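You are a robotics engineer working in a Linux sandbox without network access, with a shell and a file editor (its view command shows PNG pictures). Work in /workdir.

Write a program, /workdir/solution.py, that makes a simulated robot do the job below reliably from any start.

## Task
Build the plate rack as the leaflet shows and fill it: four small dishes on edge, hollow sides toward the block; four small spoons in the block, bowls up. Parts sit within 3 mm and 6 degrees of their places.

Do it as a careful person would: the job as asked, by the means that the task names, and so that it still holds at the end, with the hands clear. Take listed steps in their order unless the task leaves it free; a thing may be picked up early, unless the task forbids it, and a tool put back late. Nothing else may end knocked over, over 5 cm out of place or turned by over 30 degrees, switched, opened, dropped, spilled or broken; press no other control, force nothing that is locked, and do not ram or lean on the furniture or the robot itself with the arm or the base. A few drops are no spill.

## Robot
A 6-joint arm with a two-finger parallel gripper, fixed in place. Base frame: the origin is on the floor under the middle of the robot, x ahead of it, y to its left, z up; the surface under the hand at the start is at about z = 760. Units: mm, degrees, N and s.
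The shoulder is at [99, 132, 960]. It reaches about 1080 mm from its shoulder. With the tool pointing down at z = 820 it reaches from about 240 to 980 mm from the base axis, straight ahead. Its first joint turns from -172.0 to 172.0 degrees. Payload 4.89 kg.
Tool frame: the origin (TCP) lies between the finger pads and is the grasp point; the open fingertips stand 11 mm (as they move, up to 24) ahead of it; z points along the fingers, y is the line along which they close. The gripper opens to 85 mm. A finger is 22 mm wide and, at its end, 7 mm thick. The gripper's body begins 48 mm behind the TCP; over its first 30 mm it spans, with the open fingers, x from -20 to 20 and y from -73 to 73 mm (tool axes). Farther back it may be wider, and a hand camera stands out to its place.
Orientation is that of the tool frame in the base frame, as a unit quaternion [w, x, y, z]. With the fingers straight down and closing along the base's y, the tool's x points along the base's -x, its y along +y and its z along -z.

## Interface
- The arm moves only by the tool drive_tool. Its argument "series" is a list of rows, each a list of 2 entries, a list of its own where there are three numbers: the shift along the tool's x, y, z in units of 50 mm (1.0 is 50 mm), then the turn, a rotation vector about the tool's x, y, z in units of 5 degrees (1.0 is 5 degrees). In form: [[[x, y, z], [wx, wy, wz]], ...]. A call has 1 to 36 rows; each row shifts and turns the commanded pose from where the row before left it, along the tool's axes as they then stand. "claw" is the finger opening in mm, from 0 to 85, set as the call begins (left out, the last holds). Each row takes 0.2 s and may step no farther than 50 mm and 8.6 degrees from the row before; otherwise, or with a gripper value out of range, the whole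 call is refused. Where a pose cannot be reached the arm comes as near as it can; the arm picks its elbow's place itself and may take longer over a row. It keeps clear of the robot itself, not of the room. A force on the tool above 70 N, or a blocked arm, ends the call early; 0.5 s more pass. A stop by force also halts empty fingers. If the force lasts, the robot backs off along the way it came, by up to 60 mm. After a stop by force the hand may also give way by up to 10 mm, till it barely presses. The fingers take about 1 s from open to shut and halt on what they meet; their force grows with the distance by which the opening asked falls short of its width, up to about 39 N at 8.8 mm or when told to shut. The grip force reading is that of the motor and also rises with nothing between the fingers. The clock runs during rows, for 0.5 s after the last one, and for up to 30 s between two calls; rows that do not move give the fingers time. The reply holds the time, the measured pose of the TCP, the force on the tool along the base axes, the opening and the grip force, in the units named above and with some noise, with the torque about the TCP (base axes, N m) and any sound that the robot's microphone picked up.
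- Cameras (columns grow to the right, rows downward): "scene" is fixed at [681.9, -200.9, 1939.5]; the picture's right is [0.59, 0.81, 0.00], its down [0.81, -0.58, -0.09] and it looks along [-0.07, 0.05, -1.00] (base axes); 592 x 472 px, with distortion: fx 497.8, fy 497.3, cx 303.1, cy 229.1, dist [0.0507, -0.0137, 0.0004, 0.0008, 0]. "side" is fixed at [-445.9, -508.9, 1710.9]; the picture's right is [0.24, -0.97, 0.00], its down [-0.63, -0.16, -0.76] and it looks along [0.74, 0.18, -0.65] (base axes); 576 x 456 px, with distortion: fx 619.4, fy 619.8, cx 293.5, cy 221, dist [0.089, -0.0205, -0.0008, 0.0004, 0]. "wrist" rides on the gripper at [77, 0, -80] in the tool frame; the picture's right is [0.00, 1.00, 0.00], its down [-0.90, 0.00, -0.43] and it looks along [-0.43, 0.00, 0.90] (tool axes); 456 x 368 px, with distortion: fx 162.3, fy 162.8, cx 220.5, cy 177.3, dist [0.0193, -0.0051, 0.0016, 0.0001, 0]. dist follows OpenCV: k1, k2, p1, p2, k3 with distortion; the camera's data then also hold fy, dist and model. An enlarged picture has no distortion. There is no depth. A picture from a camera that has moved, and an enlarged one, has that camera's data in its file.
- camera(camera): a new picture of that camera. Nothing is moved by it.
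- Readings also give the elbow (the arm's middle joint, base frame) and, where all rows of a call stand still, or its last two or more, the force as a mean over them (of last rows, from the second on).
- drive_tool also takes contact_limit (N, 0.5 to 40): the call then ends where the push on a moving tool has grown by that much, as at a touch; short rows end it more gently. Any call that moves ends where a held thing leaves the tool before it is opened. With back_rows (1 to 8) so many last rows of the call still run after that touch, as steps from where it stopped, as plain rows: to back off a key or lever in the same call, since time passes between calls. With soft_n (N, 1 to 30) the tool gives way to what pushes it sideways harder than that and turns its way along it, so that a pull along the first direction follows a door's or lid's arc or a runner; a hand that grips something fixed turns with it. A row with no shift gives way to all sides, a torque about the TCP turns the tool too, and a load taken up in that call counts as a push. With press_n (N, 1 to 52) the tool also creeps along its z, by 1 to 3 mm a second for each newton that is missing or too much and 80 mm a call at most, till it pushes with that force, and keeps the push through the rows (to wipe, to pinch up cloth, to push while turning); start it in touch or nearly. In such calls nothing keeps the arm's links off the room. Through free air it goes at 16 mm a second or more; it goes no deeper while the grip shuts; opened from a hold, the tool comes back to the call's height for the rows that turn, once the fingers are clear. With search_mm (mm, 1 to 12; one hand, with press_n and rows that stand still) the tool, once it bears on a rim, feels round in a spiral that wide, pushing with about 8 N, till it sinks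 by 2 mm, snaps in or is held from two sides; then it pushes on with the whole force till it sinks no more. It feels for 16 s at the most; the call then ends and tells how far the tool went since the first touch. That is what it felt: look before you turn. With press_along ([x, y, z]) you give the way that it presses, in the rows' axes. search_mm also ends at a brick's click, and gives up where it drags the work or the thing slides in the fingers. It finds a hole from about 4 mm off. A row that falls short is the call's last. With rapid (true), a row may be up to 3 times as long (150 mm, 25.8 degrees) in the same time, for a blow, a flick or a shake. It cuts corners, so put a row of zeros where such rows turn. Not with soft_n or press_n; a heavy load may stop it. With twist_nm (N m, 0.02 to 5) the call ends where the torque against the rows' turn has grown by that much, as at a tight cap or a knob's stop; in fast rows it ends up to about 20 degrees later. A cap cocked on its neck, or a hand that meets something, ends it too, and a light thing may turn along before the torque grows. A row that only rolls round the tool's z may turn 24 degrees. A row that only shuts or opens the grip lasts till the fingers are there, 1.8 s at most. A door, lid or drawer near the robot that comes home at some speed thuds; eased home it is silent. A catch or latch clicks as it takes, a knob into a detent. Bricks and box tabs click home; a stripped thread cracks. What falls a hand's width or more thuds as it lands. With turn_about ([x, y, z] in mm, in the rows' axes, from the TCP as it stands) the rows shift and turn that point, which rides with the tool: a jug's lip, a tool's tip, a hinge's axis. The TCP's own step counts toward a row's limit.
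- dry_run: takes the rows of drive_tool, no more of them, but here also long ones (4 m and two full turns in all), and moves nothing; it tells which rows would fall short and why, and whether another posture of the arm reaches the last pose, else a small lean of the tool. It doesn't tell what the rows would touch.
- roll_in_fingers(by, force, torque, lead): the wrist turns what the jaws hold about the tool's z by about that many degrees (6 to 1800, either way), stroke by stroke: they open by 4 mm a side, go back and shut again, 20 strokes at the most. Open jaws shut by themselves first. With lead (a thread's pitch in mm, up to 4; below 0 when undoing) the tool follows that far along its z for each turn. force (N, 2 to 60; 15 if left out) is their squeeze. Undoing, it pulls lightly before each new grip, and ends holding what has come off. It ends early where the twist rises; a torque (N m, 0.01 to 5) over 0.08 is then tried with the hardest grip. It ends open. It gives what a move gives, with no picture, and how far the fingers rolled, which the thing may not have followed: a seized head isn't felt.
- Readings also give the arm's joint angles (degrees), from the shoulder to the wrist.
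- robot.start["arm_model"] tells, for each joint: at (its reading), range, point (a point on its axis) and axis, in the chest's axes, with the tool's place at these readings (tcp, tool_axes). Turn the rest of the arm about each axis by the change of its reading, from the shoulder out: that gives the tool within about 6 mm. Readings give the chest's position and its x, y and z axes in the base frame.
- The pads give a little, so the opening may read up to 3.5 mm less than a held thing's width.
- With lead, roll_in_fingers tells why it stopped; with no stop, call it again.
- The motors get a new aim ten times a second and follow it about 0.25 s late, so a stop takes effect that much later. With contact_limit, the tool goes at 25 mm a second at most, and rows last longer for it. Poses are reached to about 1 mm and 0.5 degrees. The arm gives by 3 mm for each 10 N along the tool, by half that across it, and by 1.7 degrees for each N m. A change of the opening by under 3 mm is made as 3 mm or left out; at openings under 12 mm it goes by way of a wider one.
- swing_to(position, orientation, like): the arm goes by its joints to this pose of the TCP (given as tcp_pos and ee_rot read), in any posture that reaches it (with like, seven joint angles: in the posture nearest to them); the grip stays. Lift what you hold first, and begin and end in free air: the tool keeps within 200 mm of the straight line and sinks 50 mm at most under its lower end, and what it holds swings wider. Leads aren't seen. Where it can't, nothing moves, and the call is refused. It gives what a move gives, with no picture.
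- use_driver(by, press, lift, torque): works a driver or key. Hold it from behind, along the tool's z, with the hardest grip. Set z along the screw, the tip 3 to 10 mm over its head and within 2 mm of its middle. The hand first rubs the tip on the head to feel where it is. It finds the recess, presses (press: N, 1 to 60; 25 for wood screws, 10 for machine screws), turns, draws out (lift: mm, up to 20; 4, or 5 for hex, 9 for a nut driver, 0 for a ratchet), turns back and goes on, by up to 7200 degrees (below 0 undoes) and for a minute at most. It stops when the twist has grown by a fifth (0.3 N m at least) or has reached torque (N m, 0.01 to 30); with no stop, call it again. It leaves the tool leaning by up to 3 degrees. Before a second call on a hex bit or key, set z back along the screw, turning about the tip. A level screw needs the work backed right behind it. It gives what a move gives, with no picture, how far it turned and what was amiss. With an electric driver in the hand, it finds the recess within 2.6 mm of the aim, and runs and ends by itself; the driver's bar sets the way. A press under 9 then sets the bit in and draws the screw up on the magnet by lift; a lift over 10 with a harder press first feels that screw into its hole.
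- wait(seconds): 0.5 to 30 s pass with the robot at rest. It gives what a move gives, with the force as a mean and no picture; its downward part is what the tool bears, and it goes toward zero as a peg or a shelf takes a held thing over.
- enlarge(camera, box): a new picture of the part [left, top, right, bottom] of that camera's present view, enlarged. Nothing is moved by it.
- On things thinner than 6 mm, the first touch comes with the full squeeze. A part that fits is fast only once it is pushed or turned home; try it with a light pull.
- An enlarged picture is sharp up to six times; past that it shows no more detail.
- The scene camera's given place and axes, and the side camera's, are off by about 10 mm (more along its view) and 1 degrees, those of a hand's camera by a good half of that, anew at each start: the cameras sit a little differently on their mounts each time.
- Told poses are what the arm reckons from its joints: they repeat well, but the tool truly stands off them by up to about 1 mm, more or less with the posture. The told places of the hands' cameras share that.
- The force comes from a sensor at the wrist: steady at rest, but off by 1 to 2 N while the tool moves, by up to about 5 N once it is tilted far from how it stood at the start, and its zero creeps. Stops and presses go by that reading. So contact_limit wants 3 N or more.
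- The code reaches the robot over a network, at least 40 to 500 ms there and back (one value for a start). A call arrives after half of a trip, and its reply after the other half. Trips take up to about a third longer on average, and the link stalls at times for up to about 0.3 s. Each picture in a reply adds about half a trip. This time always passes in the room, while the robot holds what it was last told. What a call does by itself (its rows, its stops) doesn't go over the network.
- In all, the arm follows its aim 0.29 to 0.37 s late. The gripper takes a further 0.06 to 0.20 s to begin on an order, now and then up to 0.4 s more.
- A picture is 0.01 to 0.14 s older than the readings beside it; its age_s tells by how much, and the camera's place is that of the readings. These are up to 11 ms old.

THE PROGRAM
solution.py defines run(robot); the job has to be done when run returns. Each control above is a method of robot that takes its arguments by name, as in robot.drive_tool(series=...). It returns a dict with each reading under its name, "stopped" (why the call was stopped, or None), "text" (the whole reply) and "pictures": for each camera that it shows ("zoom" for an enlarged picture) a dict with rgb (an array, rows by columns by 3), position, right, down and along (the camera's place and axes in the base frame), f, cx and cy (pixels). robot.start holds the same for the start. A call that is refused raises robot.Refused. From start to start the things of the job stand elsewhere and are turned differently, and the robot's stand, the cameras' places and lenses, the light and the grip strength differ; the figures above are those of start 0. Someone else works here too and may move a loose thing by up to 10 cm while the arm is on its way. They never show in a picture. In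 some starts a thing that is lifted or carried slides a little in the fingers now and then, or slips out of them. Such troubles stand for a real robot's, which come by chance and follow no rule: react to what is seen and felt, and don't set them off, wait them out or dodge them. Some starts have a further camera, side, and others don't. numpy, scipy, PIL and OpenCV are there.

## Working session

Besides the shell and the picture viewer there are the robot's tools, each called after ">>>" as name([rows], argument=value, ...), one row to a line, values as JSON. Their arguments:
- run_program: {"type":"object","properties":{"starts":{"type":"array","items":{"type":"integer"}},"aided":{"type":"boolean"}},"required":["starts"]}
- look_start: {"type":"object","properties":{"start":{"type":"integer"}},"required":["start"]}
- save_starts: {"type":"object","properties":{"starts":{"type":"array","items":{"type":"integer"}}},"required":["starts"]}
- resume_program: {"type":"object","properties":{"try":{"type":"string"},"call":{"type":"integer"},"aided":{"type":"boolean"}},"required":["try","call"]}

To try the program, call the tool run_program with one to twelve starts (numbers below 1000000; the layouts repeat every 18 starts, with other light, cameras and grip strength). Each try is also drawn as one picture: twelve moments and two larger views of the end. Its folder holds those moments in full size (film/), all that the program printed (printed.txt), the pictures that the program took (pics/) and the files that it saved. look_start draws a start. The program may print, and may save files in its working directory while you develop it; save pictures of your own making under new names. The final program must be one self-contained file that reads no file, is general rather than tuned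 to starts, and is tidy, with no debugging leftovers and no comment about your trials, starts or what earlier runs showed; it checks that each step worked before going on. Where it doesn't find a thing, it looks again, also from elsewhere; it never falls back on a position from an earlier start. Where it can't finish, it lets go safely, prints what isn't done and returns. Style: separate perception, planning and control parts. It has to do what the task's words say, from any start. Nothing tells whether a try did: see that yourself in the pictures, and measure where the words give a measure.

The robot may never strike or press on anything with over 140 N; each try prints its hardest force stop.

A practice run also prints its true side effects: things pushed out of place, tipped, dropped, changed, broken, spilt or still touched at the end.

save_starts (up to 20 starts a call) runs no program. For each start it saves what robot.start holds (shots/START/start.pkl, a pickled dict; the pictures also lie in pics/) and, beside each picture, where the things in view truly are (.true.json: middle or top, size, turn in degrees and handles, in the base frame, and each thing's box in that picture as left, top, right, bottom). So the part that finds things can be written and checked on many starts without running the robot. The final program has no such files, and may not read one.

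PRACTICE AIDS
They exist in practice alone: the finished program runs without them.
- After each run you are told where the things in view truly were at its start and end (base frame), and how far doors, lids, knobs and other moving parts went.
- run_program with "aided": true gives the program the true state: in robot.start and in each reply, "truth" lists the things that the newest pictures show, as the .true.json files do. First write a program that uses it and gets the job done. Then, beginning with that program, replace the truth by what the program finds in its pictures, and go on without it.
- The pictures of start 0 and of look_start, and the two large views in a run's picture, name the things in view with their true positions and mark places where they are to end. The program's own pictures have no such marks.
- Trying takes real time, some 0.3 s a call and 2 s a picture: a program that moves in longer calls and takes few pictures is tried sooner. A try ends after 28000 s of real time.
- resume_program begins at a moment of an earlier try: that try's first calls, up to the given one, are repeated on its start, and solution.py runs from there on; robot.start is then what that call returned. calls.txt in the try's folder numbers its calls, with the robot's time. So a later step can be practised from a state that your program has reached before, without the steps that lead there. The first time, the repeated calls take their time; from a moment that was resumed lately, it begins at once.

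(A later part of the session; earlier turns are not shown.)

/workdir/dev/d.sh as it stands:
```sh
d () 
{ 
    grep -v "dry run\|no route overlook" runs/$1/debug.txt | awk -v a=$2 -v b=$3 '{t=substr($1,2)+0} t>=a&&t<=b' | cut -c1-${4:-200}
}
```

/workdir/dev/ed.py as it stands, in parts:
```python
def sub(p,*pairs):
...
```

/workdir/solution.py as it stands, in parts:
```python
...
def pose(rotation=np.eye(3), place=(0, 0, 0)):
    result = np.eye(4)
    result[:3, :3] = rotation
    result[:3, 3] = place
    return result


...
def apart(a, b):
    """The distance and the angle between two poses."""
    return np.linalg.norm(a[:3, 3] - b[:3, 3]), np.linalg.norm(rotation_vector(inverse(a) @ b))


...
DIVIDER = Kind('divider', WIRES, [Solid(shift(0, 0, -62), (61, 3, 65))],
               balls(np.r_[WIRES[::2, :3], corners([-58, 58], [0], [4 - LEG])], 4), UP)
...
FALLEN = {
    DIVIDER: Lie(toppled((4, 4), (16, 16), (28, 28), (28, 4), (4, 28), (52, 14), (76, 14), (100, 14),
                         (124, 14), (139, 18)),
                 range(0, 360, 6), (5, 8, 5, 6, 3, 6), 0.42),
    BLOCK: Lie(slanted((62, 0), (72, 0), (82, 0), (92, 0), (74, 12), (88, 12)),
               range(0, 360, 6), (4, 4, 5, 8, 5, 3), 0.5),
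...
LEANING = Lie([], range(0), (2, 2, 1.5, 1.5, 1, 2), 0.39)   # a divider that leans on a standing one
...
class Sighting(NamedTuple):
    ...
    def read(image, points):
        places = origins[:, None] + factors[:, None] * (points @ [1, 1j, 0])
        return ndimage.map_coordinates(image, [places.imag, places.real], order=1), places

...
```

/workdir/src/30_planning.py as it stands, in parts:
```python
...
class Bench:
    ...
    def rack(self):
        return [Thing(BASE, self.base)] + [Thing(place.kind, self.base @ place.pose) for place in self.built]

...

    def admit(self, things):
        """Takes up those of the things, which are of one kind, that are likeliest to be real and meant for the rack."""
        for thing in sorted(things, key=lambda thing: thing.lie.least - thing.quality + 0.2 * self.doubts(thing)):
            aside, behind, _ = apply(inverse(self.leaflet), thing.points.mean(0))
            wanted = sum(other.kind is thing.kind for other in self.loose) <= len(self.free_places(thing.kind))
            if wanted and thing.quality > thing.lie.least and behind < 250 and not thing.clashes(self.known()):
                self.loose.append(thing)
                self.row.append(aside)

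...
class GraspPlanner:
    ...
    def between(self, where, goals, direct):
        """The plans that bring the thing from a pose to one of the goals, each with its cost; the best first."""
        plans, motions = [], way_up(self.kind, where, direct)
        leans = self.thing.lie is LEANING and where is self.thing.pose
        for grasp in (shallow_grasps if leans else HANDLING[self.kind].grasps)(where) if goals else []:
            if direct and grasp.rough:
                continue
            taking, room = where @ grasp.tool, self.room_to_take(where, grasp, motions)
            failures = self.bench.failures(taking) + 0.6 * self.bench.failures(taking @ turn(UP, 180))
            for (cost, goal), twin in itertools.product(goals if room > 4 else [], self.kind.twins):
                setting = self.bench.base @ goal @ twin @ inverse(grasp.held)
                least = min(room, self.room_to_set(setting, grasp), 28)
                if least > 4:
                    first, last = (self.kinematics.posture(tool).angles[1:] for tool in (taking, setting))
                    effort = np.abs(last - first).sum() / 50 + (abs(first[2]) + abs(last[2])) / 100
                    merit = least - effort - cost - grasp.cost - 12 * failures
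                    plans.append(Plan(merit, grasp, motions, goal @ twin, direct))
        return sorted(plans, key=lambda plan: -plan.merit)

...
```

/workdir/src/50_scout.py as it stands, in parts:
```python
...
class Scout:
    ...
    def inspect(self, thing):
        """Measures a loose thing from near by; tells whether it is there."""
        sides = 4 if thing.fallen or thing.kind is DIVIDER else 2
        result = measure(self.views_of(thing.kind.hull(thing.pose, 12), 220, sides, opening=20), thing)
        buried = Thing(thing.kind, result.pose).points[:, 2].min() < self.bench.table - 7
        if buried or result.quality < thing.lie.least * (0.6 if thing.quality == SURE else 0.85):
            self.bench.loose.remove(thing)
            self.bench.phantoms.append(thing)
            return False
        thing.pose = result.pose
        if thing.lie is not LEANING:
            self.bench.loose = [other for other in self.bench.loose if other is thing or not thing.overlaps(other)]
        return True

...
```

>>> run_program(starts=[24,25,26,27,28,29,30,31,32,33], aided=true)

```text
start 24: the program ran to its end; ended at 1442 s after 838 calls; force stops 0; side effects: none; picture: runs/053_start24/film.png
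truly, at the start (base frame, mm): plate rack base middle [509.0, -269.0, 776.0], turned -135.0 degrees; wire divider middle [358.0, -420.0, 833.0], turned -135.0 degrees; wire divider middle [336.0, -442.0, 833.0], turned -135.0 degrees; wire divider middle [313.0, -465.0, 833.0], turned -135.0 degrees; wire divider middle [290.0, -487.0, 833.0], turned -135.0 degrees; wire divider middle [268.0, -510.0, 833.0], turned -135.0 degrees; small steel dish middle [765.0, 74.0, 777.0], turned 45.0 degrees; small steel dish middle [648.0, -44.0, 777.0], turned 45.0 degrees; small steel dish middle [938.0, -47.0, 777.0], turned 80.0 degrees; small steel dish middle [798.0, -208.0, 777.0], turned -124.0 degrees; spoon block middle [344.0, -240.0, 790.0], turned 110.0 degrees; small steel spoon middle [212.0, -499.0, 778.0], turned -135.0 degrees; small steel spoon middle [190.0, -522.0, 778.0], turned -135.0 degrees; small steel spoon middle [167.0, -545.0, 778.0], turned -135.0 degrees; small steel spoon middle [144.0, -567.0, 778.0], turned -135.0 degrees; small blue board middle [244.0, -477.0, 771.0], turned -135.0 degrees
truly, at the end (base frame, mm): plate rack base middle [509.0, -269.0, 776.0], turned -135.0 degrees; wire divider middle [600.0, -179.0, 831.0], turned -135.0 degrees; wire divider middle [577.0, -202.0, 831.0], turned -135.0 degrees; wire divider middle [554.0, -224.0, 831.0], turned -135.0 degrees; wire divider middle [536.0, -242.0, 831.0], turned -135.0 degrees; wire divider middle [512.0, -266.0, 831.0], turned -135.0 degrees; small steel dish middle [765.0, 74.0, 777.0], turned 45.0 degrees; small steel dish middle [648.0, -44.0, 777.0], turned 45.0 degrees; small steel dish middle [938.0, -47.0, 777.0], turned 80.0 degrees; small steel dish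 middle [798.0, -208.0, 777.0], turned -124.0 degrees; spoon block middle [344.0, -240.0, 790.0], turned 110.0 degrees; small steel spoon middle [212.0, -499.0, 778.0], turned -135.0 degrees; small steel spoon middle [190.0, -522.0, 778.0], turned -135.0 degrees; small steel spoon middle [167.0, -545.0, 778.0], turned -135.0 degrees; small steel spoon middle [144.0, -567.0, 778.0], turned -135.0 degrees; large blue board middle [765.0, -44.0, 764.0], turned -135.0 degrees
t352 drop d 8
t360 Divider: made a leaner.
t1040 drop d 12
t1049 Divider: made a leaner.
t1441 dividers done

start 25: the program ran to its end; ended at 1445 s after 873 calls; force stops 0; side effects: none; picture: runs/053_start25/film.png
truly, at the start (base frame, mm): plate rack base middle [580.0, -269.0, 776.0], turned -135.0 degrees; wire divider middle [429.0, -420.0, 833.0], turned -135.0 degrees; wire divider middle [406.0, -442.0, 833.0], turned -135.0 degrees; wire divider middle [384.0, -465.0, 833.0], turned -135.0 degrees; wire divider middle [361.0, -487.0, 833.0], turned -135.0 degrees; wire divider middle [338.0, -510.0, 833.0], turned -135.0 degrees; small steel dish middle [852.0, 81.0, 777.0], turned 40.0 degrees; small steel dish middle [724.0, -25.0, 777.0], turned 40.0 degrees; small steel dish middle [1025.0, -77.0, 777.0], turned -34.0 degrees; small steel dish middle [831.0, -152.0, 777.0], turned 40.0 degrees; spoon block middle [315.0, -332.0, 798.0], turned -64.0 degrees; small steel spoon middle [283.0, -499.0, 778.0], turned -135.0 degrees; small steel spoon middle [260.0, -522.0, 778.0], turned -135.0 degrees; small steel spoon middle [238.0, -545.0, 778.0], turned -135.0 degrees; small steel spoon middle [215.0, -567.0, 778.0], turned -135.0 degrees; small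 blue board middle [315.0, -477.0, 771.0], turned -135.0 degrees
truly, at the end (base frame, mm): plate rack base middle [577.0, -267.0, 776.0], turned -136.0 degrees; wire divider middle [667.0, -180.0, 831.0], turned -136.0 degrees; wire divider middle [645.0, -201.0, 831.0], turned -136.0 degrees; wire divider middle [625.0, -220.0, 831.0], turned 44.0 degrees; wire divider middle [602.0, -243.0, 831.0], turned -136.0 degrees; wire divider middle [580.0, -265.0, 831.0], turned -136.0 degrees; small steel dish middle [852.0, 81.0, 777.0], turned 40.0 degrees; small steel dish middle [724.0, -25.0, 777.0], turned 40.0 degrees; small steel dish middle [1025.0, -77.0, 777.0], turned -34.0 degrees; small steel dish middle [831.0, -152.0, 777.0], turned 40.0 degrees; spoon block middle [315.0, -332.0, 798.0], turned -64.0 degrees; small steel spoon middle [283.0, -499.0, 778.0], turned -135.0 degrees; small steel spoon middle [260.0, -522.0, 778.0], turned -135.0 degrees; small steel spoon middle [238.0, -545.0, 778.0], turned -135.0 degrees; small steel spoon middle [215.0, -567.0, 778.0], turned -135.0 degrees; large blue board middle [841.0, -36.0, 764.0], turned -140.0 degrees
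t334 drop d 10
t341 Divider: made a leaner.
t503 Divider: one is not where it was seen.
t903 drop d 23
t911 Divider: made a leaner.
t1444 dividers done

start 26: the program ran to its end; ended at 2198 s after 1401 calls; force stops 0; side effects: none; picture: runs/053_start26/film.png
truly, at the start (base frame, mm): plate rack base middle [615.0, -163.0, 776.0], turned -135.0 degrees; wire divider middle [464.0, -313.0, 833.0], turned -135.0 degrees; wire divider middle [442.0, -336.0, 833.0], turned -135.0 degrees; wire divider middle [419.0, -359.0, 833.0], turned -135.0 degrees; wire divider middle [396.0, -381.0, 833.0], turned -135.0 degrees; wire divider middle [374.0, -404.0, 833.0], turned -135.0 degrees; small steel dish middle [880.0, 183.0, 777.0], turned 45.0 degrees; small steel dish middle [762.0, 67.0, 777.0], turned 45.0 degrees; small steel dish middle [1053.0, 85.0, 777.0], turned 61.0 degrees; small steel dish middle [878.0, -51.0, 777.0], turned 45.0 degrees; spoon block middle [463.0, -136.0, 790.0], turned -38.0 degrees; small steel spoon middle [318.0, -393.0, 778.0], turned -135.0 degrees; small steel spoon middle [296.0, -416.0, 778.0], turned -135.0 degrees; small steel spoon middle [273.0, -438.0, 778.0], turned -135.0 degrees; small steel spoon middle [250.0, -461.0, 778.0], turned -135.0 degrees; plate rack leaflet middle [718.0, -324.0, 893.0], turned -135.0 degrees
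truly, at the end (base frame, mm): plate rack base middle [611.0, -159.0, 776.0], turned -134.0 degrees; wire divider middle [698.0, -69.0, 831.0], turned -134.0 degrees; wire divider middle [657.0, -111.0, 831.0], turned -134.0 degrees; wire divider middle [677.0, -91.0, 831.0], turned -134.0 degrees; wire divider middle [636.0, -134.0, 831.0], turned -134.0 degrees; wire divider middle [615.0, -155.0, 831.0], turned -135.0 degrees; small steel dish middle [880.0, 183.0, 777.0], turned 45.0 degrees; small steel dish middle [762.0, 67.0, 777.0], turned 45.0 degrees; small steel dish middle [1053.0, 85.0, 777.0], turned 61.0 degrees; small steel dish middle [878.0, -51.0, 777.0], turned 45.0 degrees; spoon block middle [560.0, -12.0, 790.0], turned -44.0 degrees; small steel spoon middle [318.0, -393.0, 778.0], turned -135.0 degrees; small steel spoon middle [295.0, -416.0, 778.0], turned -135.0 degrees; small steel spoon middle [273.0, -439.0, 778.0], turned -135.0 degrees; small steel spoon middle [250.0, -461.0, 778.0], turned -135.0 degrees; plate rack leaflet middle [718.0, -324.0, 893.0], turned -135.0 degrees
t330 drop d 27
t338 Divider: made a leaner.
t693 Divider: it does not go in.
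t945 Divider: one is not in its place.
t1190 Divider: it does not come up.
t1845 drop d 15
t1853 Divider: made a leaner.
t2198 dividers done

start 27: the program ran to its end; ended at 1933 s after 1120 calls; force stops 0; side effects: none; picture: runs/053_start27/film.png
truly, at the start (base frame, mm): plate rack base middle [686.0, -304.0, 776.0], turned -135.0 degrees; wire divider middle [535.0, -455.0, 833.0], turned -135.0 degrees; wire divider middle [512.0, -478.0, 833.0], turned -135.0 degrees; wire divider middle [490.0, -500.0, 833.0], turned -135.0 degrees; wire divider middle [467.0, -523.0, 833.0], turned -135.0 degrees; wire divider middle [445.0, -545.0, 833.0], turned -135.0 degrees; small steel dish middle [912.0, 56.0, 777.0], turned 50.0 degrees; small steel dish middle [806.0, -71.0, 777.0], turned 50.0 degrees; small steel dish middle [1120.0, -11.0, 776.0], turned 9.0 degrees; small steel dish middle [933.0, -178.0, 777.0], turned 50.0 degrees; spoon block middle [622.0, -162.0, 790.0], turned 96.0 degrees; small steel spoon middle [389.0, -535.0, 778.0], turned -135.0 degrees; small steel spoon middle [366.0, -557.0, 778.0], turned -135.0 degrees; small steel spoon middle [344.0, -580.0, 778.0], turned -135.0 degrees; small steel spoon middle [321.0, -603.0, 778.0], turned -135.0 degrees; small blue board middle [421.0, -513.0, 771.0], turned -135.0 degrees
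truly, at the end (base frame, mm): plate rack base middle [686.0, -305.0, 776.0], turned -135.0 degrees; wire divider middle [773.0, -219.0, 831.0], turned -135.0 degrees; wire divider middle [751.0, -240.0, 831.0], turned -135.0 degrees; wire divider middle [730.0, -261.0, 831.0], turned -135.0 degrees; wire divider middle [713.0, -278.0, 831.0], turned 45.0 degrees; wire divider middle [691.0, -300.0, 831.0], turned -135.0 degrees; small steel dish middle [912.0, 56.0, 777.0], turned 50.0 degrees; small steel dish middle [806.0, -71.0, 777.0], turned 50.0 degrees; small steel dish middle [1120.0, -11.0, 776.0], turned 9.0 degrees; small steel dish middle [933.0, -178.0, 777.0], turned 50.0 degrees; spoon block middle [622.0, -162.0, 790.0], turned 96.0 degrees; small steel spoon middle [389.0, -535.0, 778.0], turned -135.0 degrees; small steel spoon middle [366.0, -557.0, 778.0], turned -135.0 degrees; small steel spoon middle [344.0, -580.0, 778.0], turned -135.0 degrees; small steel spoon middle [321.0, -602.0, 778.0], turned -135.0 degrees; large blue board middle [923.0, -61.0, 764.0], turned -130.0 degrees
t348 drop d 9
t356 Divider: made a leaner.
t941 drop d 38
t949 Divider: made a leaner.
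t1237 Divider: it does not come up.
t1455 Divider: the base has moved.
t1720 Divider: the base has moved.
t1932 dividers done

start 28: the program ran to its end; ended at 1075 s after 780 calls; force stops 0; side effects: none; picture: runs/053_start28/film.png
truly, at the start (base frame, mm): plate rack base middle [509.0, -269.0, 776.0], turned -135.0 degrees; wire divider middle [358.0, -420.0, 833.0], turned -135.0 degrees; wire divider middle [336.0, -442.0, 833.0], turned -135.0 degrees; wire divider middle [313.0, -465.0, 833.0], turned -135.0 degrees; wire divider middle [290.0, -487.0, 833.0], turned -135.0 degrees; wire divider middle [268.0, -510.0, 833.0], turned -135.0 degrees; small steel dish middle [794.0, 83.0, 777.0], turned 39.0 degrees; small steel dish middle [665.0, -22.0, 777.0], turned 39.0 degrees; small steel dish middle [924.0, -37.0, 777.0], turned -50.0 degrees; small steel dish middle [770.0, -150.0, 777.0], turned 39.0 degrees; spoon block middle [365.0, -207.0, 790.0], turned 169.0 degrees; small steel spoon middle [212.0, -499.0, 778.0], turned -135.0 degrees; small steel spoon middle [189.0, -522.0, 778.0], turned -135.0 degrees; small steel spoon middle [167.0, -545.0, 778.0], turned -135.0 degrees; small steel spoon middle [144.0, -567.0, 778.0], turned -135.0 degrees; plate rack leaflet middle [590.0, -449.0, 893.0], turned -135.0 degrees
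truly, at the end (base frame, mm): plate rack base middle [512.0, -269.0, 776.0], turned -136.0 degrees; wire divider middle [601.0, -182.0, 831.0], turned -136.0 degrees; wire divider middle [580.0, -203.0, 831.0], turned -136.0 degrees; wire divider middle [556.0, -226.0, 831.0], turned -136.0 degrees; wire divider middle [538.0, -243.0, 831.0], turned 44.0 degrees; wire divider middle [517.0, -265.0, 831.0], turned -136.0 degrees; small steel dish middle [794.0, 83.0, 777.0], turned 39.0 degrees; small steel dish middle [665.0, -22.0, 777.0], turned 39.0 degrees; small steel dish middle [924.0, -37.0, 777.0], turned -50.0 degrees; small steel dish middle [770.0, -150.0, 777.0], turned 39.0 degrees; spoon block middle [365.0, -207.0, 790.0], turned 169.0 degrees; small steel spoon middle [212.0, -499.0, 778.0], turned -135.0 degrees; small steel spoon middle [189.0, -522.0, 778.0], turned -135.0 degrees; small steel spoon middle [167.0, -545.0, 778.0], turned -135.0 degrees; small steel spoon middle [144.0, -567.0, 778.0], turned -135.0 degrees; large blue board middle [782.0, -34.0, 764.0], turned -141.0 degrees
t198 drop d 12
t205 Divider: made a leaner.
t723 drop d 17
t730 Divider: made a leaner.
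t1075 dividers done

start 29: the program ran to its end; ended at 1562 s after 1024 calls; force stops 0; side effects: none; picture: runs/053_start29/film.png
truly, at the start (base frame, mm): plate rack base middle [613.0, -225.0, 776.0], turned -136.0 degrees; wire divider middle [464.0, -384.0, 833.0], turned -135.0 degrees; wire divider middle [442.0, -407.0, 833.0], turned -135.0 degrees; wire divider middle [419.0, -429.0, 833.0], turned -135.0 degrees; wire divider middle [396.0, -452.0, 833.0], turned -135.0 degrees; wire divider middle [374.0, -475.0, 833.0], turned -135.0 degrees; small steel dish middle [876.0, 110.0, 777.0], turned 46.0 degrees; small steel dish middle [762.0, -11.0, 777.0], turned 46.0 degrees; small steel dish middle [1046.0, 17.0, 777.0], turned 62.0 degrees; small steel dish middle [923.0, -149.0, 777.0], turned 174.0 degrees; spoon block middle [404.0, -267.0, 797.0], turned 132.0 degrees; small steel spoon middle [318.0, -464.0, 778.0], turned -135.0 degrees; small steel spoon middle [296.0, -487.0, 778.0], turned -135.0 degrees; small steel spoon middle [273.0, -509.0, 778.0], turned -135.0 degrees; small steel spoon middle [250.0, -532.0, 778.0], turned -135.0 degrees; large blue board middle [879.0, -8.0, 764.0], turned -134.0 degrees
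truly, at the end (base frame, mm): plate rack base middle [615.0, -219.0, 776.0], turned -135.0 degrees; wire divider middle [684.0, -150.0, 831.0], turned -135.0 degrees; wire divider middle [663.0, -171.0, 831.0], turned -135.0 degrees; wire divider middle [703.0, -131.0, 831.0], turned -135.0 degrees; wire divider middle [640.0, -194.0, 831.0], turned -135.0 degrees; wire divider middle [618.0, -215.0, 831.0], turned -135.0 degrees; small steel dish middle [876.0, 110.0, 777.0], turned 46.0 degrees; small steel dish middle [762.0, -11.0, 777.0], turned 46.0 degrees; small steel dish middle [1046.0, 17.0, 777.0], turned 62.0 degrees; small steel dish middle [923.0, -149.0, 777.0], turned 174.0 degrees; spoon block middle [321.0, -311.0, 798.0], turned 134.0 degrees; small steel spoon middle [318.0, -464.0, 778.0], turned -135.0 degrees; small steel spoon middle [295.0, -487.0, 778.0], turned -135.0 degrees; small steel spoon middle [273.0, -509.0, 778.0], turned -135.0 degrees; small steel spoon middle [250.0, -532.0, 778.0], turned -135.0 degrees; large blue board middle [879.0, -8.0, 764.0], turned -134.0 degrees
t220 drop d 31
t228 Divider: made a leaner.
t710 Divider: one is not where it was seen.
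t1244 drop d 17
t1251 Divider: made a leaner.
t1562 dividers done

start 30: the program ran to its end; ended at 2272 s after 1398 calls; force stops 0; side effects: rack hoop on the floor; picture: runs/053_start30/film.png
truly, at the start (base frame, mm): plate rack base middle [452.0, -272.0, 776.0], turned -130.0 degrees; wire divider middle [323.0, -455.0, 833.0], turned -135.0 degrees; wire divider middle [300.0, -478.0, 833.0], turned -135.0 degrees; wire divider middle [278.0, -500.0, 833.0], turned -135.0 degrees; wire divider middle [255.0, -523.0, 833.0], turned -135.0 degrees; wire divider middle [232.0, -545.0, 833.0], turned -135.0 degrees; small steel dish middle [767.0, 39.0, 777.0], turned 44.0 degrees; small steel dish middle [647.0, -76.0, 777.0], turned 44.0 degrees; small steel dish middle [890.0, -91.0, 777.0], turned 44.0 degrees; small steel dish middle [762.0, -195.0, 777.0], turned 44.0 degrees; spoon block middle [216.0, -383.0, 798.0], turned -36.0 degrees; small steel spoon middle [177.0, -535.0, 778.0], turned -135.0 degrees; small steel spoon middle [154.0, -557.0, 778.0], turned -135.0 degrees; small steel spoon middle [132.0, -580.0, 778.0], turned -135.0 degrees; small steel spoon middle [109.0, -603.0, 778.0], turned -135.0 degrees; large blue board middle [765.0, -78.0, 764.0], turned -136.0 degrees
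truly, at the end (base frame, mm): plate rack base middle [475.0, -247.0, 776.0], turned -127.0 degrees; wire divider middle [534.0, -169.0, 831.0], turned -127.0 degrees; wire divider middle [353.0, 112.0, 3.0], turned 42.0 degrees; wire divider middle [551.0, -145.0, 831.0], turned -127.0 degrees; wire divider middle [261.0, -520.0, 833.0], turned -135.0 degrees; wire divider middle [230.0, -550.0, 833.0], turned -135.0 degrees; small steel dish middle [767.0, 39.0, 777.0], turned 44.0 degrees; small steel dish middle [647.0, -76.0, 777.0], turned 44.0 degrees; small steel dish middle [890.0, -91.0, 777.0], turned 44.0 degrees; small steel dish middle [762.0, -195.0, 777.0], turned 44.0 degrees; spoon block middle [216.0, -385.0, 798.0], turned -36.0 degrees; small steel spoon middle [176.0, -537.0, 778.0], turned -135.0 degrees; small steel spoon middle [154.0, -560.0, 778.0], turned -135.0 degrees; small steel spoon middle [131.0, -582.0, 778.0], turned -135.0 degrees; small steel spoon middle [108.0, -605.0, 778.0], turned -135.0 degrees; large blue board middle [765.0, -78.0, 764.0], turned -136.0 degrees
t234 drop d 27
t241 Divider: made a leaner.
t675 Divider: one is not where it was seen.
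t863 Divider: the base has moved.
t917 Divider: it sits too far off in the fingers.
t1133 Divider: one is not where it was seen.
t1472 Divider: one is not where it was seen.
t1850 Divider: one is not where it was seen.
t2264 Divider: one is not where it was seen.
t2272 Not done, since a divider could not be set in. Not on the rack: 3 x divider, 1 x block, 4 x dish, 4 x spoon.

start 31: the program ran to its end; ended at 1362 s after 941 calls; force stops 0; side effects: none; picture: runs/053_start31/film.png
truly, at the start (base frame, mm): plate rack base middle [638.0, -246.0, 776.0], turned -140.0 degrees; wire divider middle [500.0, -420.0, 833.0], turned -135.0 degrees; wire divider middle [477.0, -442.0, 833.0], turned -135.0 degrees; wire divider middle [454.0, -465.0, 833.0], turned -135.0 degrees; wire divider middle [432.0, -488.0, 833.0], turned -135.0 degrees; wire divider middle [409.0, -510.0, 833.0], turned -135.0 degrees; small steel dish middle [935.0, 93.0, 777.0], turned 39.0 degrees; small steel dish middle [806.0, -12.0, 777.0], turned 39.0 degrees; small steel dish middle [1101.0, -14.0, 777.0], turned -35.0 degrees; small steel dish middle [911.0, -141.0, 777.0], turned 39.0 degrees; spoon block middle [357.0, -366.0, 798.0], turned -90.0 degrees; small steel spoon middle [353.0, -499.0, 778.0], turned -135.0 degrees; small steel spoon middle [331.0, -522.0, 778.0], turned -135.0 degrees; small steel spoon middle [308.0, -545.0, 778.0], turned -135.0 degrees; small steel spoon middle [286.0, -567.0, 778.0], turned -135.0 degrees; large blue board middle [923.0, -24.0, 764.0], turned -141.0 degrees
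truly, at the end (base frame, mm): plate rack base middle [636.0, -244.0, 776.0], turned -141.0 degrees; wire divider middle [732.0, -168.0, 831.0], turned -141.0 degrees; wire divider middle [713.0, -183.0, 831.0], turned -141.0 degrees; wire divider middle [687.0, -204.0, 831.0], turned -141.0 degrees; wire divider middle [664.0, -222.0, 831.0], turned 39.0 degrees; wire divider middle [642.0, -240.0, 831.0], turned -141.0 degrees; small steel dish middle [935.0, 93.0, 777.0], turned 39.0 degrees; small steel dish middle [806.0, -12.0, 777.0], turned 39.0 degrees; small steel dish middle [1101.0, -14.0, 777.0], turned -35.0 degrees; small steel dish middle [911.0, -141.0, 777.0], turned 39.0 degrees; spoon block middle [357.0, -366.0, 798.0], turned -90.0 degrees; small steel spoon middle [353.0, -499.0, 778.0], turned -135.0 degrees; small steel spoon middle [331.0, -522.0, 778.0], turned -135.0 degrees; small steel spoon middle [308.0, -545.0, 778.0], turned -135.0 degrees; small steel spoon middle [286.0, -567.0, 778.0], turned -135.0 degrees; large blue board middle [923.0, -24.0, 764.0], turned -141.0 degrees
t316 drop d 26
t324 Divider: made a leaner.
t616 Divider: the arm was stopped: stopped in row 27: the held thing left the tool; the commanded pose is now the measured one.
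t971 drop d 35
t978 Divider: made a leaner.
t1362 dividers done

start 32: the program ran to its end; ended at 1264 s after 794 calls; force stops 0; side effects: none; picture: runs/053_start32/film.png
truly, at the start (base frame, mm): plate rack base middle [571.0, -263.0, 776.0], turned -138.0 degrees; wire divider middle [429.0, -420.0, 833.0], turned -135.0 degrees; wire divider middle [406.0, -442.0, 833.0], turned -135.0 degrees; wire divider middle [384.0, -465.0, 833.0], turned -135.0 degrees; wire divider middle [361.0, -487.0, 833.0], turned -135.0 degrees; wire divider middle [338.0, -510.0, 833.0], turned -135.0 degrees; small steel dish middle [825.0, 89.0, 777.0], turned 49.0 degrees; small steel dish middle [717.0, -37.0, 777.0], turned 49.0 degrees; small steel dish middle [1008.0, 22.0, 777.0], turned -136.0 degrees; small steel dish middle [843.0, -145.0, 777.0], turned 49.0 degrees; spoon block middle [332.0, -323.0, 798.0], turned -40.0 degrees; small steel spoon middle [283.0, -499.0, 778.0], turned -135.0 degrees; small steel spoon middle [260.0, -522.0, 778.0], turned -135.0 degrees; small steel spoon middle [238.0, -545.0, 778.0], turned -135.0 degrees; small steel spoon middle [215.0, -567.0, 778.0], turned -135.0 degrees; small blue board middle [315.0, -477.0, 771.0], turned -135.0 degrees
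truly, at the end (base frame, mm): plate rack base middle [571.0, -261.0, 776.0], turned -140.0 degrees; wire divider middle [666.0, -180.0, 831.0], turned -140.0 degrees; wire divider middle [643.0, -200.0, 831.0], turned -140.0 degrees; wire divider middle [620.0, -220.0, 831.0], turned -140.0 degrees; wire divider middle [595.0, -240.0, 831.0], turned -140.0 degrees; wire divider middle [575.0, -258.0, 831.0], turned -140.0 degrees; small steel dish middle [825.0, 89.0, 777.0], turned 49.0 degrees; small steel dish middle [717.0, -37.0, 777.0], turned 49.0 degrees; small steel dish middle [1008.0, 22.0, 777.0], turned -136.0 degrees; small steel dish middle [843.0, -145.0, 777.0], turned 49.0 degrees; spoon block middle [332.0, -323.0, 798.0], turned -40.0 degrees; small steel spoon middle [283.0, -499.0, 778.0], turned -135.0 degrees; small steel spoon middle [260.0, -522.0, 778.0], turned -135.0 degrees; small steel spoon middle [238.0, -545.0, 778.0], turned -135.0 degrees; small steel spoon middle [215.0, -567.0, 778.0], turned -135.0 degrees; large blue board middle [834.0, -28.0, 764.0], turned -131.0 degrees
t224 drop d 17
t232 Divider: made a leaner.
t871 drop d 12
t878 Divider: made a leaner.
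t1264 dividers done

start 33: the program ran to its end; ended at 1305 s after 911 calls; force stops 0; side effects: none; picture: runs/053_start33/film.png
truly, at the start (base frame, mm): plate rack base middle [629.0, -259.0, 776.0], turned -136.0 degrees; wire divider middle [500.0, -420.0, 833.0], turned -135.0 degrees; wire divider middle [477.0, -442.0, 833.0], turned -135.0 degrees; wire divider middle [454.0, -465.0, 833.0], turned -135.0 degrees; wire divider middle [432.0, -487.0, 833.0], turned -135.0 degrees; wire divider middle [409.0, -510.0, 833.0], turned -135.0 degrees; small steel dish middle [907.0, 74.0, 777.0], turned 45.0 degrees; small steel dish middle [789.0, -44.0, 777.0], turned 45.0 degrees; small steel dish middle [1071.0, -59.0, 777.0], turned -24.0 degrees; small steel dish middle [907.0, -161.0, 777.0], turned 45.0 degrees; spoon block middle [373.0, -373.0, 798.0], turned -45.0 degrees; small steel spoon middle [354.0, -499.0, 778.0], turned -135.0 degrees; small steel spoon middle [331.0, -522.0, 778.0], turned -135.0 degrees; small steel spoon middle [308.0, -545.0, 778.0], turned -135.0 degrees; small steel spoon middle [286.0, -567.0, 778.0], turned -135.0 degrees; small blue board middle [385.0, -477.0, 771.0], turned -135.0 degrees
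truly, at the end (base frame, mm): plate rack base middle [629.0, -259.0, 776.0], turned -136.0 degrees; wire divider middle [720.0, -173.0, 831.0], turned -136.0 degrees; wire divider middle [698.0, -194.0, 831.0], turned -136.0 degrees; wire divider middle [678.0, -213.0, 831.0], turned -136.0 degrees; wire divider middle [656.0, -234.0, 831.0], turned -136.0 degrees; wire divider middle [633.0, -256.0, 831.0], turned -136.0 degrees; small steel dish middle [907.0, 74.0, 777.0], turned 45.0 degrees; small steel dish middle [789.0, -44.0, 777.0], turned 45.0 degrees; small steel dish middle [1071.0, -59.0, 777.0], turned -24.0 degrees; small steel dish middle [907.0, -161.0, 777.0], turned 45.0 degrees; spoon block middle [373.0, -373.0, 798.0], turned -45.0 degrees; small steel spoon middle [354.0, -499.0, 778.0], turned -135.0 degrees; small steel spoon middle [331.0, -522.0, 778.0], turned -135.0 degrees; small steel spoon middle [308.0, -545.0, 778.0], turned -135.0 degrees; small steel spoon middle [286.0, -567.0, 778.0], turned -135.0 degrees; large blue board middle [907.0, -44.0, 764.0], turned -135.0 degrees
t283 drop d 13
t290 Divider: made a leaner.
t426 Divider: one is not where it was seen.
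t915 drop d 25
t922 Divider: made a leaner.
t1304 dividers done
```

```bash
cd /workdir; source dev/d.sh; d 053_start30 230 1140 200 | grep -v "creep True\|no route" | sed -E 's/(dis|spo) [0-9.]+\([-0-9,]+\) ?//g' | head -80
```

```text
t234 !! drop d 27
t236 grip 20 [ 327.3 -463.6  928.9] F [0.64, 0.96, -0.33] w 20.0 g 0.1  
t241 !! Divider: made a leaner.
t241 == recover divider w 20.0 #1
t267   fit fit_rack 208 [34] q0.71 n208 [ 0.03 -2.17  0.  ] [0.   0.   0.07]
t267   fit fit_rack 208 [35] q0.69 n208 [ 0.38 -0.69  0.  ] [ 0.    0.   -0.12]
t294   review divider [36, 37] ----- 0.05 0.04 0.05 0.02 0.02
t365   stock 10s blo 0.78(217,-385,823) div 0.60(231,-551,889) div 0.57(277,-505,890) div 0.57(255,-527,887) div 0.52(297,-487,889) dis
t365   truth (314,-473,843) tilt 21 (298,-479,833) tilt 6 (278,-500,833) tilt 3 (255,-523,833) tilt 3 (232,-546,833) tilt 3
t365 == pick divider w 85.1 #2
t397   fit inspect divider* [52, 53, 54, 55] q0.59 n316 [-2.  0.  3.] [0. 0. 1.] [ 299. -488.  899.] tilt 21
t415   fit inspect divider [56, 57, 58, 59] q0.48 n298 [ 3. -1.  3.] [ 0. -0.  0.] [ 296. -485.  893.] tilt 6
t436   fit inspect divider [60, 61, 62, 63] q0.11 n298 [ 4. -1. -2.] [ 0. -1.  2.] [ 222. -442.  890.] tilt 7
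t455   fit inspect divider [64, 65, 66, 67] q0.55 n291 [ 3. -1.  3.] [-0.  0. -0.] [ 277. -503.  894.] tilt 3
t459 == take divider w 20.8  merit 11 direct z [ 0.   -0.41 -0.91] at [0. 3. 6.]
t460   fit confirm divider [68] q0.65 n64 [ 0.12 -0.18  0.29] [ 0.04 -0.06 -0.18]
t474 grip 0 [ 274.8 -504.9  899.2] F [-0.32, 0.29, 0.09] w 5.6 g 26.7  
t478   load [69] q0.70 [ 0.94  0.07 -0.01] [ 0.35  0.45 -0.02]
t478 == deliver divider w 5.6 
t492   fit fit_rack 208 [70] q0.51 n161 [-0.16  1.03  0.  ] [0.   0.   0.05]
t493   load [71] q0.63 [ 0.04 -0.01 -0.2 ] [-0.23  0.15  0.05]
t505   fit load_stays 77 [72] q0.65 n45 [-0.4  -0.35  0.29] [-0.31 -0.92 -0.11]
t505 == release divider w 5.6 
t508 grip 14 [ 535.1 -179.7  898.6] F [0.33, -0.49, 0.3] w 14.1 g 0.1  
t512   fit fit_rack 192 [73] q0.54 n152 [0.04 0.42 0.  ] [ 0.   0.  -0.1]
t535   review divider [74, 75] x---- 0.51 0.08 0.09 0.02 0.03
t535 == pick divider w 14.1 #3
t559   fit inspect divider* [76, 77, 78, 79] q0.57 n316 [-0. -0. -0.] [ 0. -0. -0.] [ 299. -488.  899.] tilt 21
t563 == take divider w 16.0  merit -2 direct z [ 0.   -0.57 -0.82] at [0. 5. 7.]
t564   fit confirm divider [80] q0.62 n68 [-0.47  0.21 -0.09] [0.09 0.09 0.06]
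t578 grip 0 [ 300.7 -486.5  907. ] F [0.2, 1.96, 0.1] w 6.7 g 28.0  
t582   load [81] q0.55 [ 0.09 -0.02  0.06] [ 0.15 -0.43 -0.07]
t582 == deliver divider w 6.1 
t591   fit fit_rack 192 [82] q0.59 n192 [ 0.   -3.08  0.  ] [ 0.    0.   -0.03]
t592   load [83] q0.57 [-0.88  0.01  0.16] [ 0.06 -0.11  0.03]
t607   creep False [-0.51  0.12 16.18] F [0.2, 1.9, -1.9]
t616   search [  2.9   1.8 -11.4]
t617   fit load_stays 77 [84] q0.63 n50 [ 0.33  0.27 -0.04] [ 0.74 -0.13  0.27]
t617 == release divider w 6.1 
t620 grip 14 [ 520.4 -193.6  900.3] F [-0.59, 2.33, -0.2] w 14.1 g 0.1  
t623   fit fit_rack 176 [85] q0.66 n176 [ 0.26 -0.63  0.  ] [0.   0.   0.05]
t652   review divider [86, 87] xx--- 0.42 0.47 0.10 0.08 0.05
t652 == pick divider w 14.1 #4
t675   fit inspect divider [88, 89, 90, 91] q0.01 n294 [-2. -2. -0.] [ 1.  0. -1.] [ 298. -485.  892.] tilt 5
t675 !! Divider: one is not where it was seen.
t675 == recover divider w 20.0 #5
t680 grip 30 [ 320.1 -506.6  988.6] F [-0.86, 1.34, 0.06] w 30.1 g 0.0  
t707   fit fit_rack 176 [95] q0.72 n176 [-0.12 -2.2   0.  ] [0.   0.   0.05]
t707   fit fit_rack 176 [96] q0.60 n176 [ 0.73 -0.62  0.  ] [ 0.    0.   -0.19]
t731   review divider [97, 98] xx--- 0.47 0.47 0.13 0.07 0.03
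t803   stock 9s blo 0.77(218,-385,823) div 0.54(230,-552,889) div 0.53(253,-530,890) spo 
t803   truth (492,-219,836) tilt 32 (254,-524,833) tilt 4 (231,-547,833) tilt 4
t803 == pick divider w 85.1 #6
t831   fit inspect divider* [113, 114, 115, 116] q0.57 n316 [1. 2. 0.] [-0. -0.  1.] [ 513. -194.  888.] tilt 31
t838 == take divider w 16.3  merit -10 direct z [ 0.   -0.77 -0.64] at [  0.  13. -70.]
t839   fit confirm divider [117] q0.70 n53 [0.32 0.17 1.1 ] [ 0.1   0.05 -0.19]
t848 grip 0 [ 484.5 -229.8  834.4] F [-0.77, 0.92, 0.15] w 5.6 g 27.0  
t853   load [118] q0.70 [-1.26  1.01  1.  ] [33.73  1.21 -0.4 ]
t853 == deliver divider w 6.1 
t863   fit fit_rack 176 [119] q0.38 n60 [0.37 1.17 0.  ] [0.   0.   1.17]
t863 !! Divider: the base has moved.
t863 == recover divider w 6.1 #7
t902   fit fit_rack 176 [123] q0.53 n176 [ 1.04 -0.79  0.  ] [ 0.    0.   -0.18]
t902   fit fit_rack 176 [124] q0.64 n176 [ 0.23 -2.17  0.  ] [0.   0.   0.12]
t902 == deliver divider w 6.1 
t916   fit fit_rack 176 [125] q0.61 n59 [0.75 0.02 0.  ] [ 0.    0.   -0.18]
t917   load [126] q0.51 [-1.61  1.77 -7.4 ] [40.59  0.63 -0.25]
t917 !! Divider: it sits too far off in the fingers.
t917 == recover divider w 6.1 #8
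t956   fit fit_rack 176 [130] q0.54 n176 [ 0.74 -0.41  0.  ] [ 0.    0.   -0.23]
t956   fit fit_rack 176 [131] q0.64 n176 [-0.38 -2.15  0.  ] [0.   0.   0.06]
t974   creep False [ 1.67 -6.93 46.19] F [0.2, -0.3, -2.3]
t977 grip 14.1 [ 477.5 -243.5  869.9] F [0.76, -0.29, -2.42] w 14.1 g 0.3  
t978   stop {} [ 468.  -255.7  868.8] F [1.0, 0.0, -2.4] w 14.1 g 0.3 stopped in row 4: the arm was blocked (forearm on  
t1006   review divider [132, 133] xx--- 0.52 0.47 0.05 0.05 0.03
t1078   stock 10s blo 0.80(218,-387,823) div 0.54(228,-557,892) sp
t1078   truth (353,112,3) tilt 90 (261,-520,833) tilt 6 (230,-550,833) tilt 6
t1078 == pick divider w 85.1 #9
t1110   fit inspect divider* [148, 149, 150, 151] q0.32 n316 [ -0. -13.   4.] [ 2.  0. -1.] [ 237. -563.  781.] tilt 90
t1133   fit inspect divider [152, 153, 154, 155] q0.17 n285 [ 2. -1.  2.] [ 3. -1.  3.] [ 416. -188.  895.] tilt 3
```

```bash
cd /workdir && cat > /tmp/edit5.py <<'EOF'
exec(open('/workdir/dev/ed.py').read())
sub('src/30_planning.py',
("""    def admit(self, things):
""", '''    def leans(self, thing):
        """Tells whether it is a fallen divider that stands with its top bar close to that of a standing one."""
        others = [other for other in self.loose if not other.fallen] + self.rack()
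        near = any(other.kind is DIVIDER and apart(other.pose, thing.pose)[0] < 20 for other in others)
        return thing.lie is LEANING or thing.lie is FALLEN[DIVIDER] and thing.pose[2, 2] > 0.85 and near

    def admit(self, things):
'''),
("""        leans = self.thing.lie is LEANING and where is self.thing.pose
""", """        leans = where is self.thing.pose and self.bench.leans(self.thing)
"""))
sub('src/50_scout.py',
("        if thing.lie is not LEANING:\n            self.bench.loose", "        if not self.bench.leans(thing):\n            self.bench.loose"))
EOF
python3 /tmp/edit5.py; cat src/[0-9]*.py > solution.py && python3 -c "import solution" && awk 'length>120' solution.py | wc -l; python3 -m pyflakes solution.py 2>&1 | head; sed -n '/def seek_leaning/,/def find_base/p' solution.py; rm -rf /tmp/src_v51; cp -r src /tmp/src_v51
```

```text
0
python3.13: No module named pyflakes
    def seek_leaning(self):
        """A divider that leans on a standing one is lost in it from above; slanting views tell the two apart."""
        bench = self.bench
        plain = [thing for thing in bench.loose if thing.kind is DIVIDER and (not thing.fallen or thing.quality > 0.6)]
        if len(plain) >= len(bench.free_places(DIVIDER)):
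            return
        groups = [thing.pose for thing in plain if not thing.fallen], [thing.pose for thing in bench.rack()[1:]]
        for asides, supports in itertools.product(SLANTS, filter(None, groups)):
            views = self.side_views(DIVIDER, supports, supports[0][:3, 0], asides)
            fits = [fit_leaning(views, support, bench.table) for support in supports if len(views) == 2]
            for result in sorted(fits, key=lambda result: -result.quality):
                found = Thing(DIVIDER, result.pose, LEANING, result.quality)
                if found.quality > LEANING.least and not bench.doubts(found):
                    bench.loose = [thing for thing in bench.loose if not (thing.fallen and thing.overlaps(found))]
                    return bench.loose.append(found)

    def find_base(self):
```

```bash
cd /workdir && python3 - <<'EOF'
exec(open('/workdir/dev/ed.py').read())
sub('src/50_scout.py',("                    return bench.loose.append(found)\n","                    bench.loose.append(found)\n                    return\n"))
EOF
cat src/[0-9]*.py > solution.py && python3 -c "import solution" && rm -rf /tmp/src_v51 && cp -r src /tmp/src_v51 && md5sum solution.py && rm -rf runs/048_* runs/049_* runs/027_* runs/028_*
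```

```text
6c004a3b81a506fe4c3a1eea4c0a510b  solution.py
```

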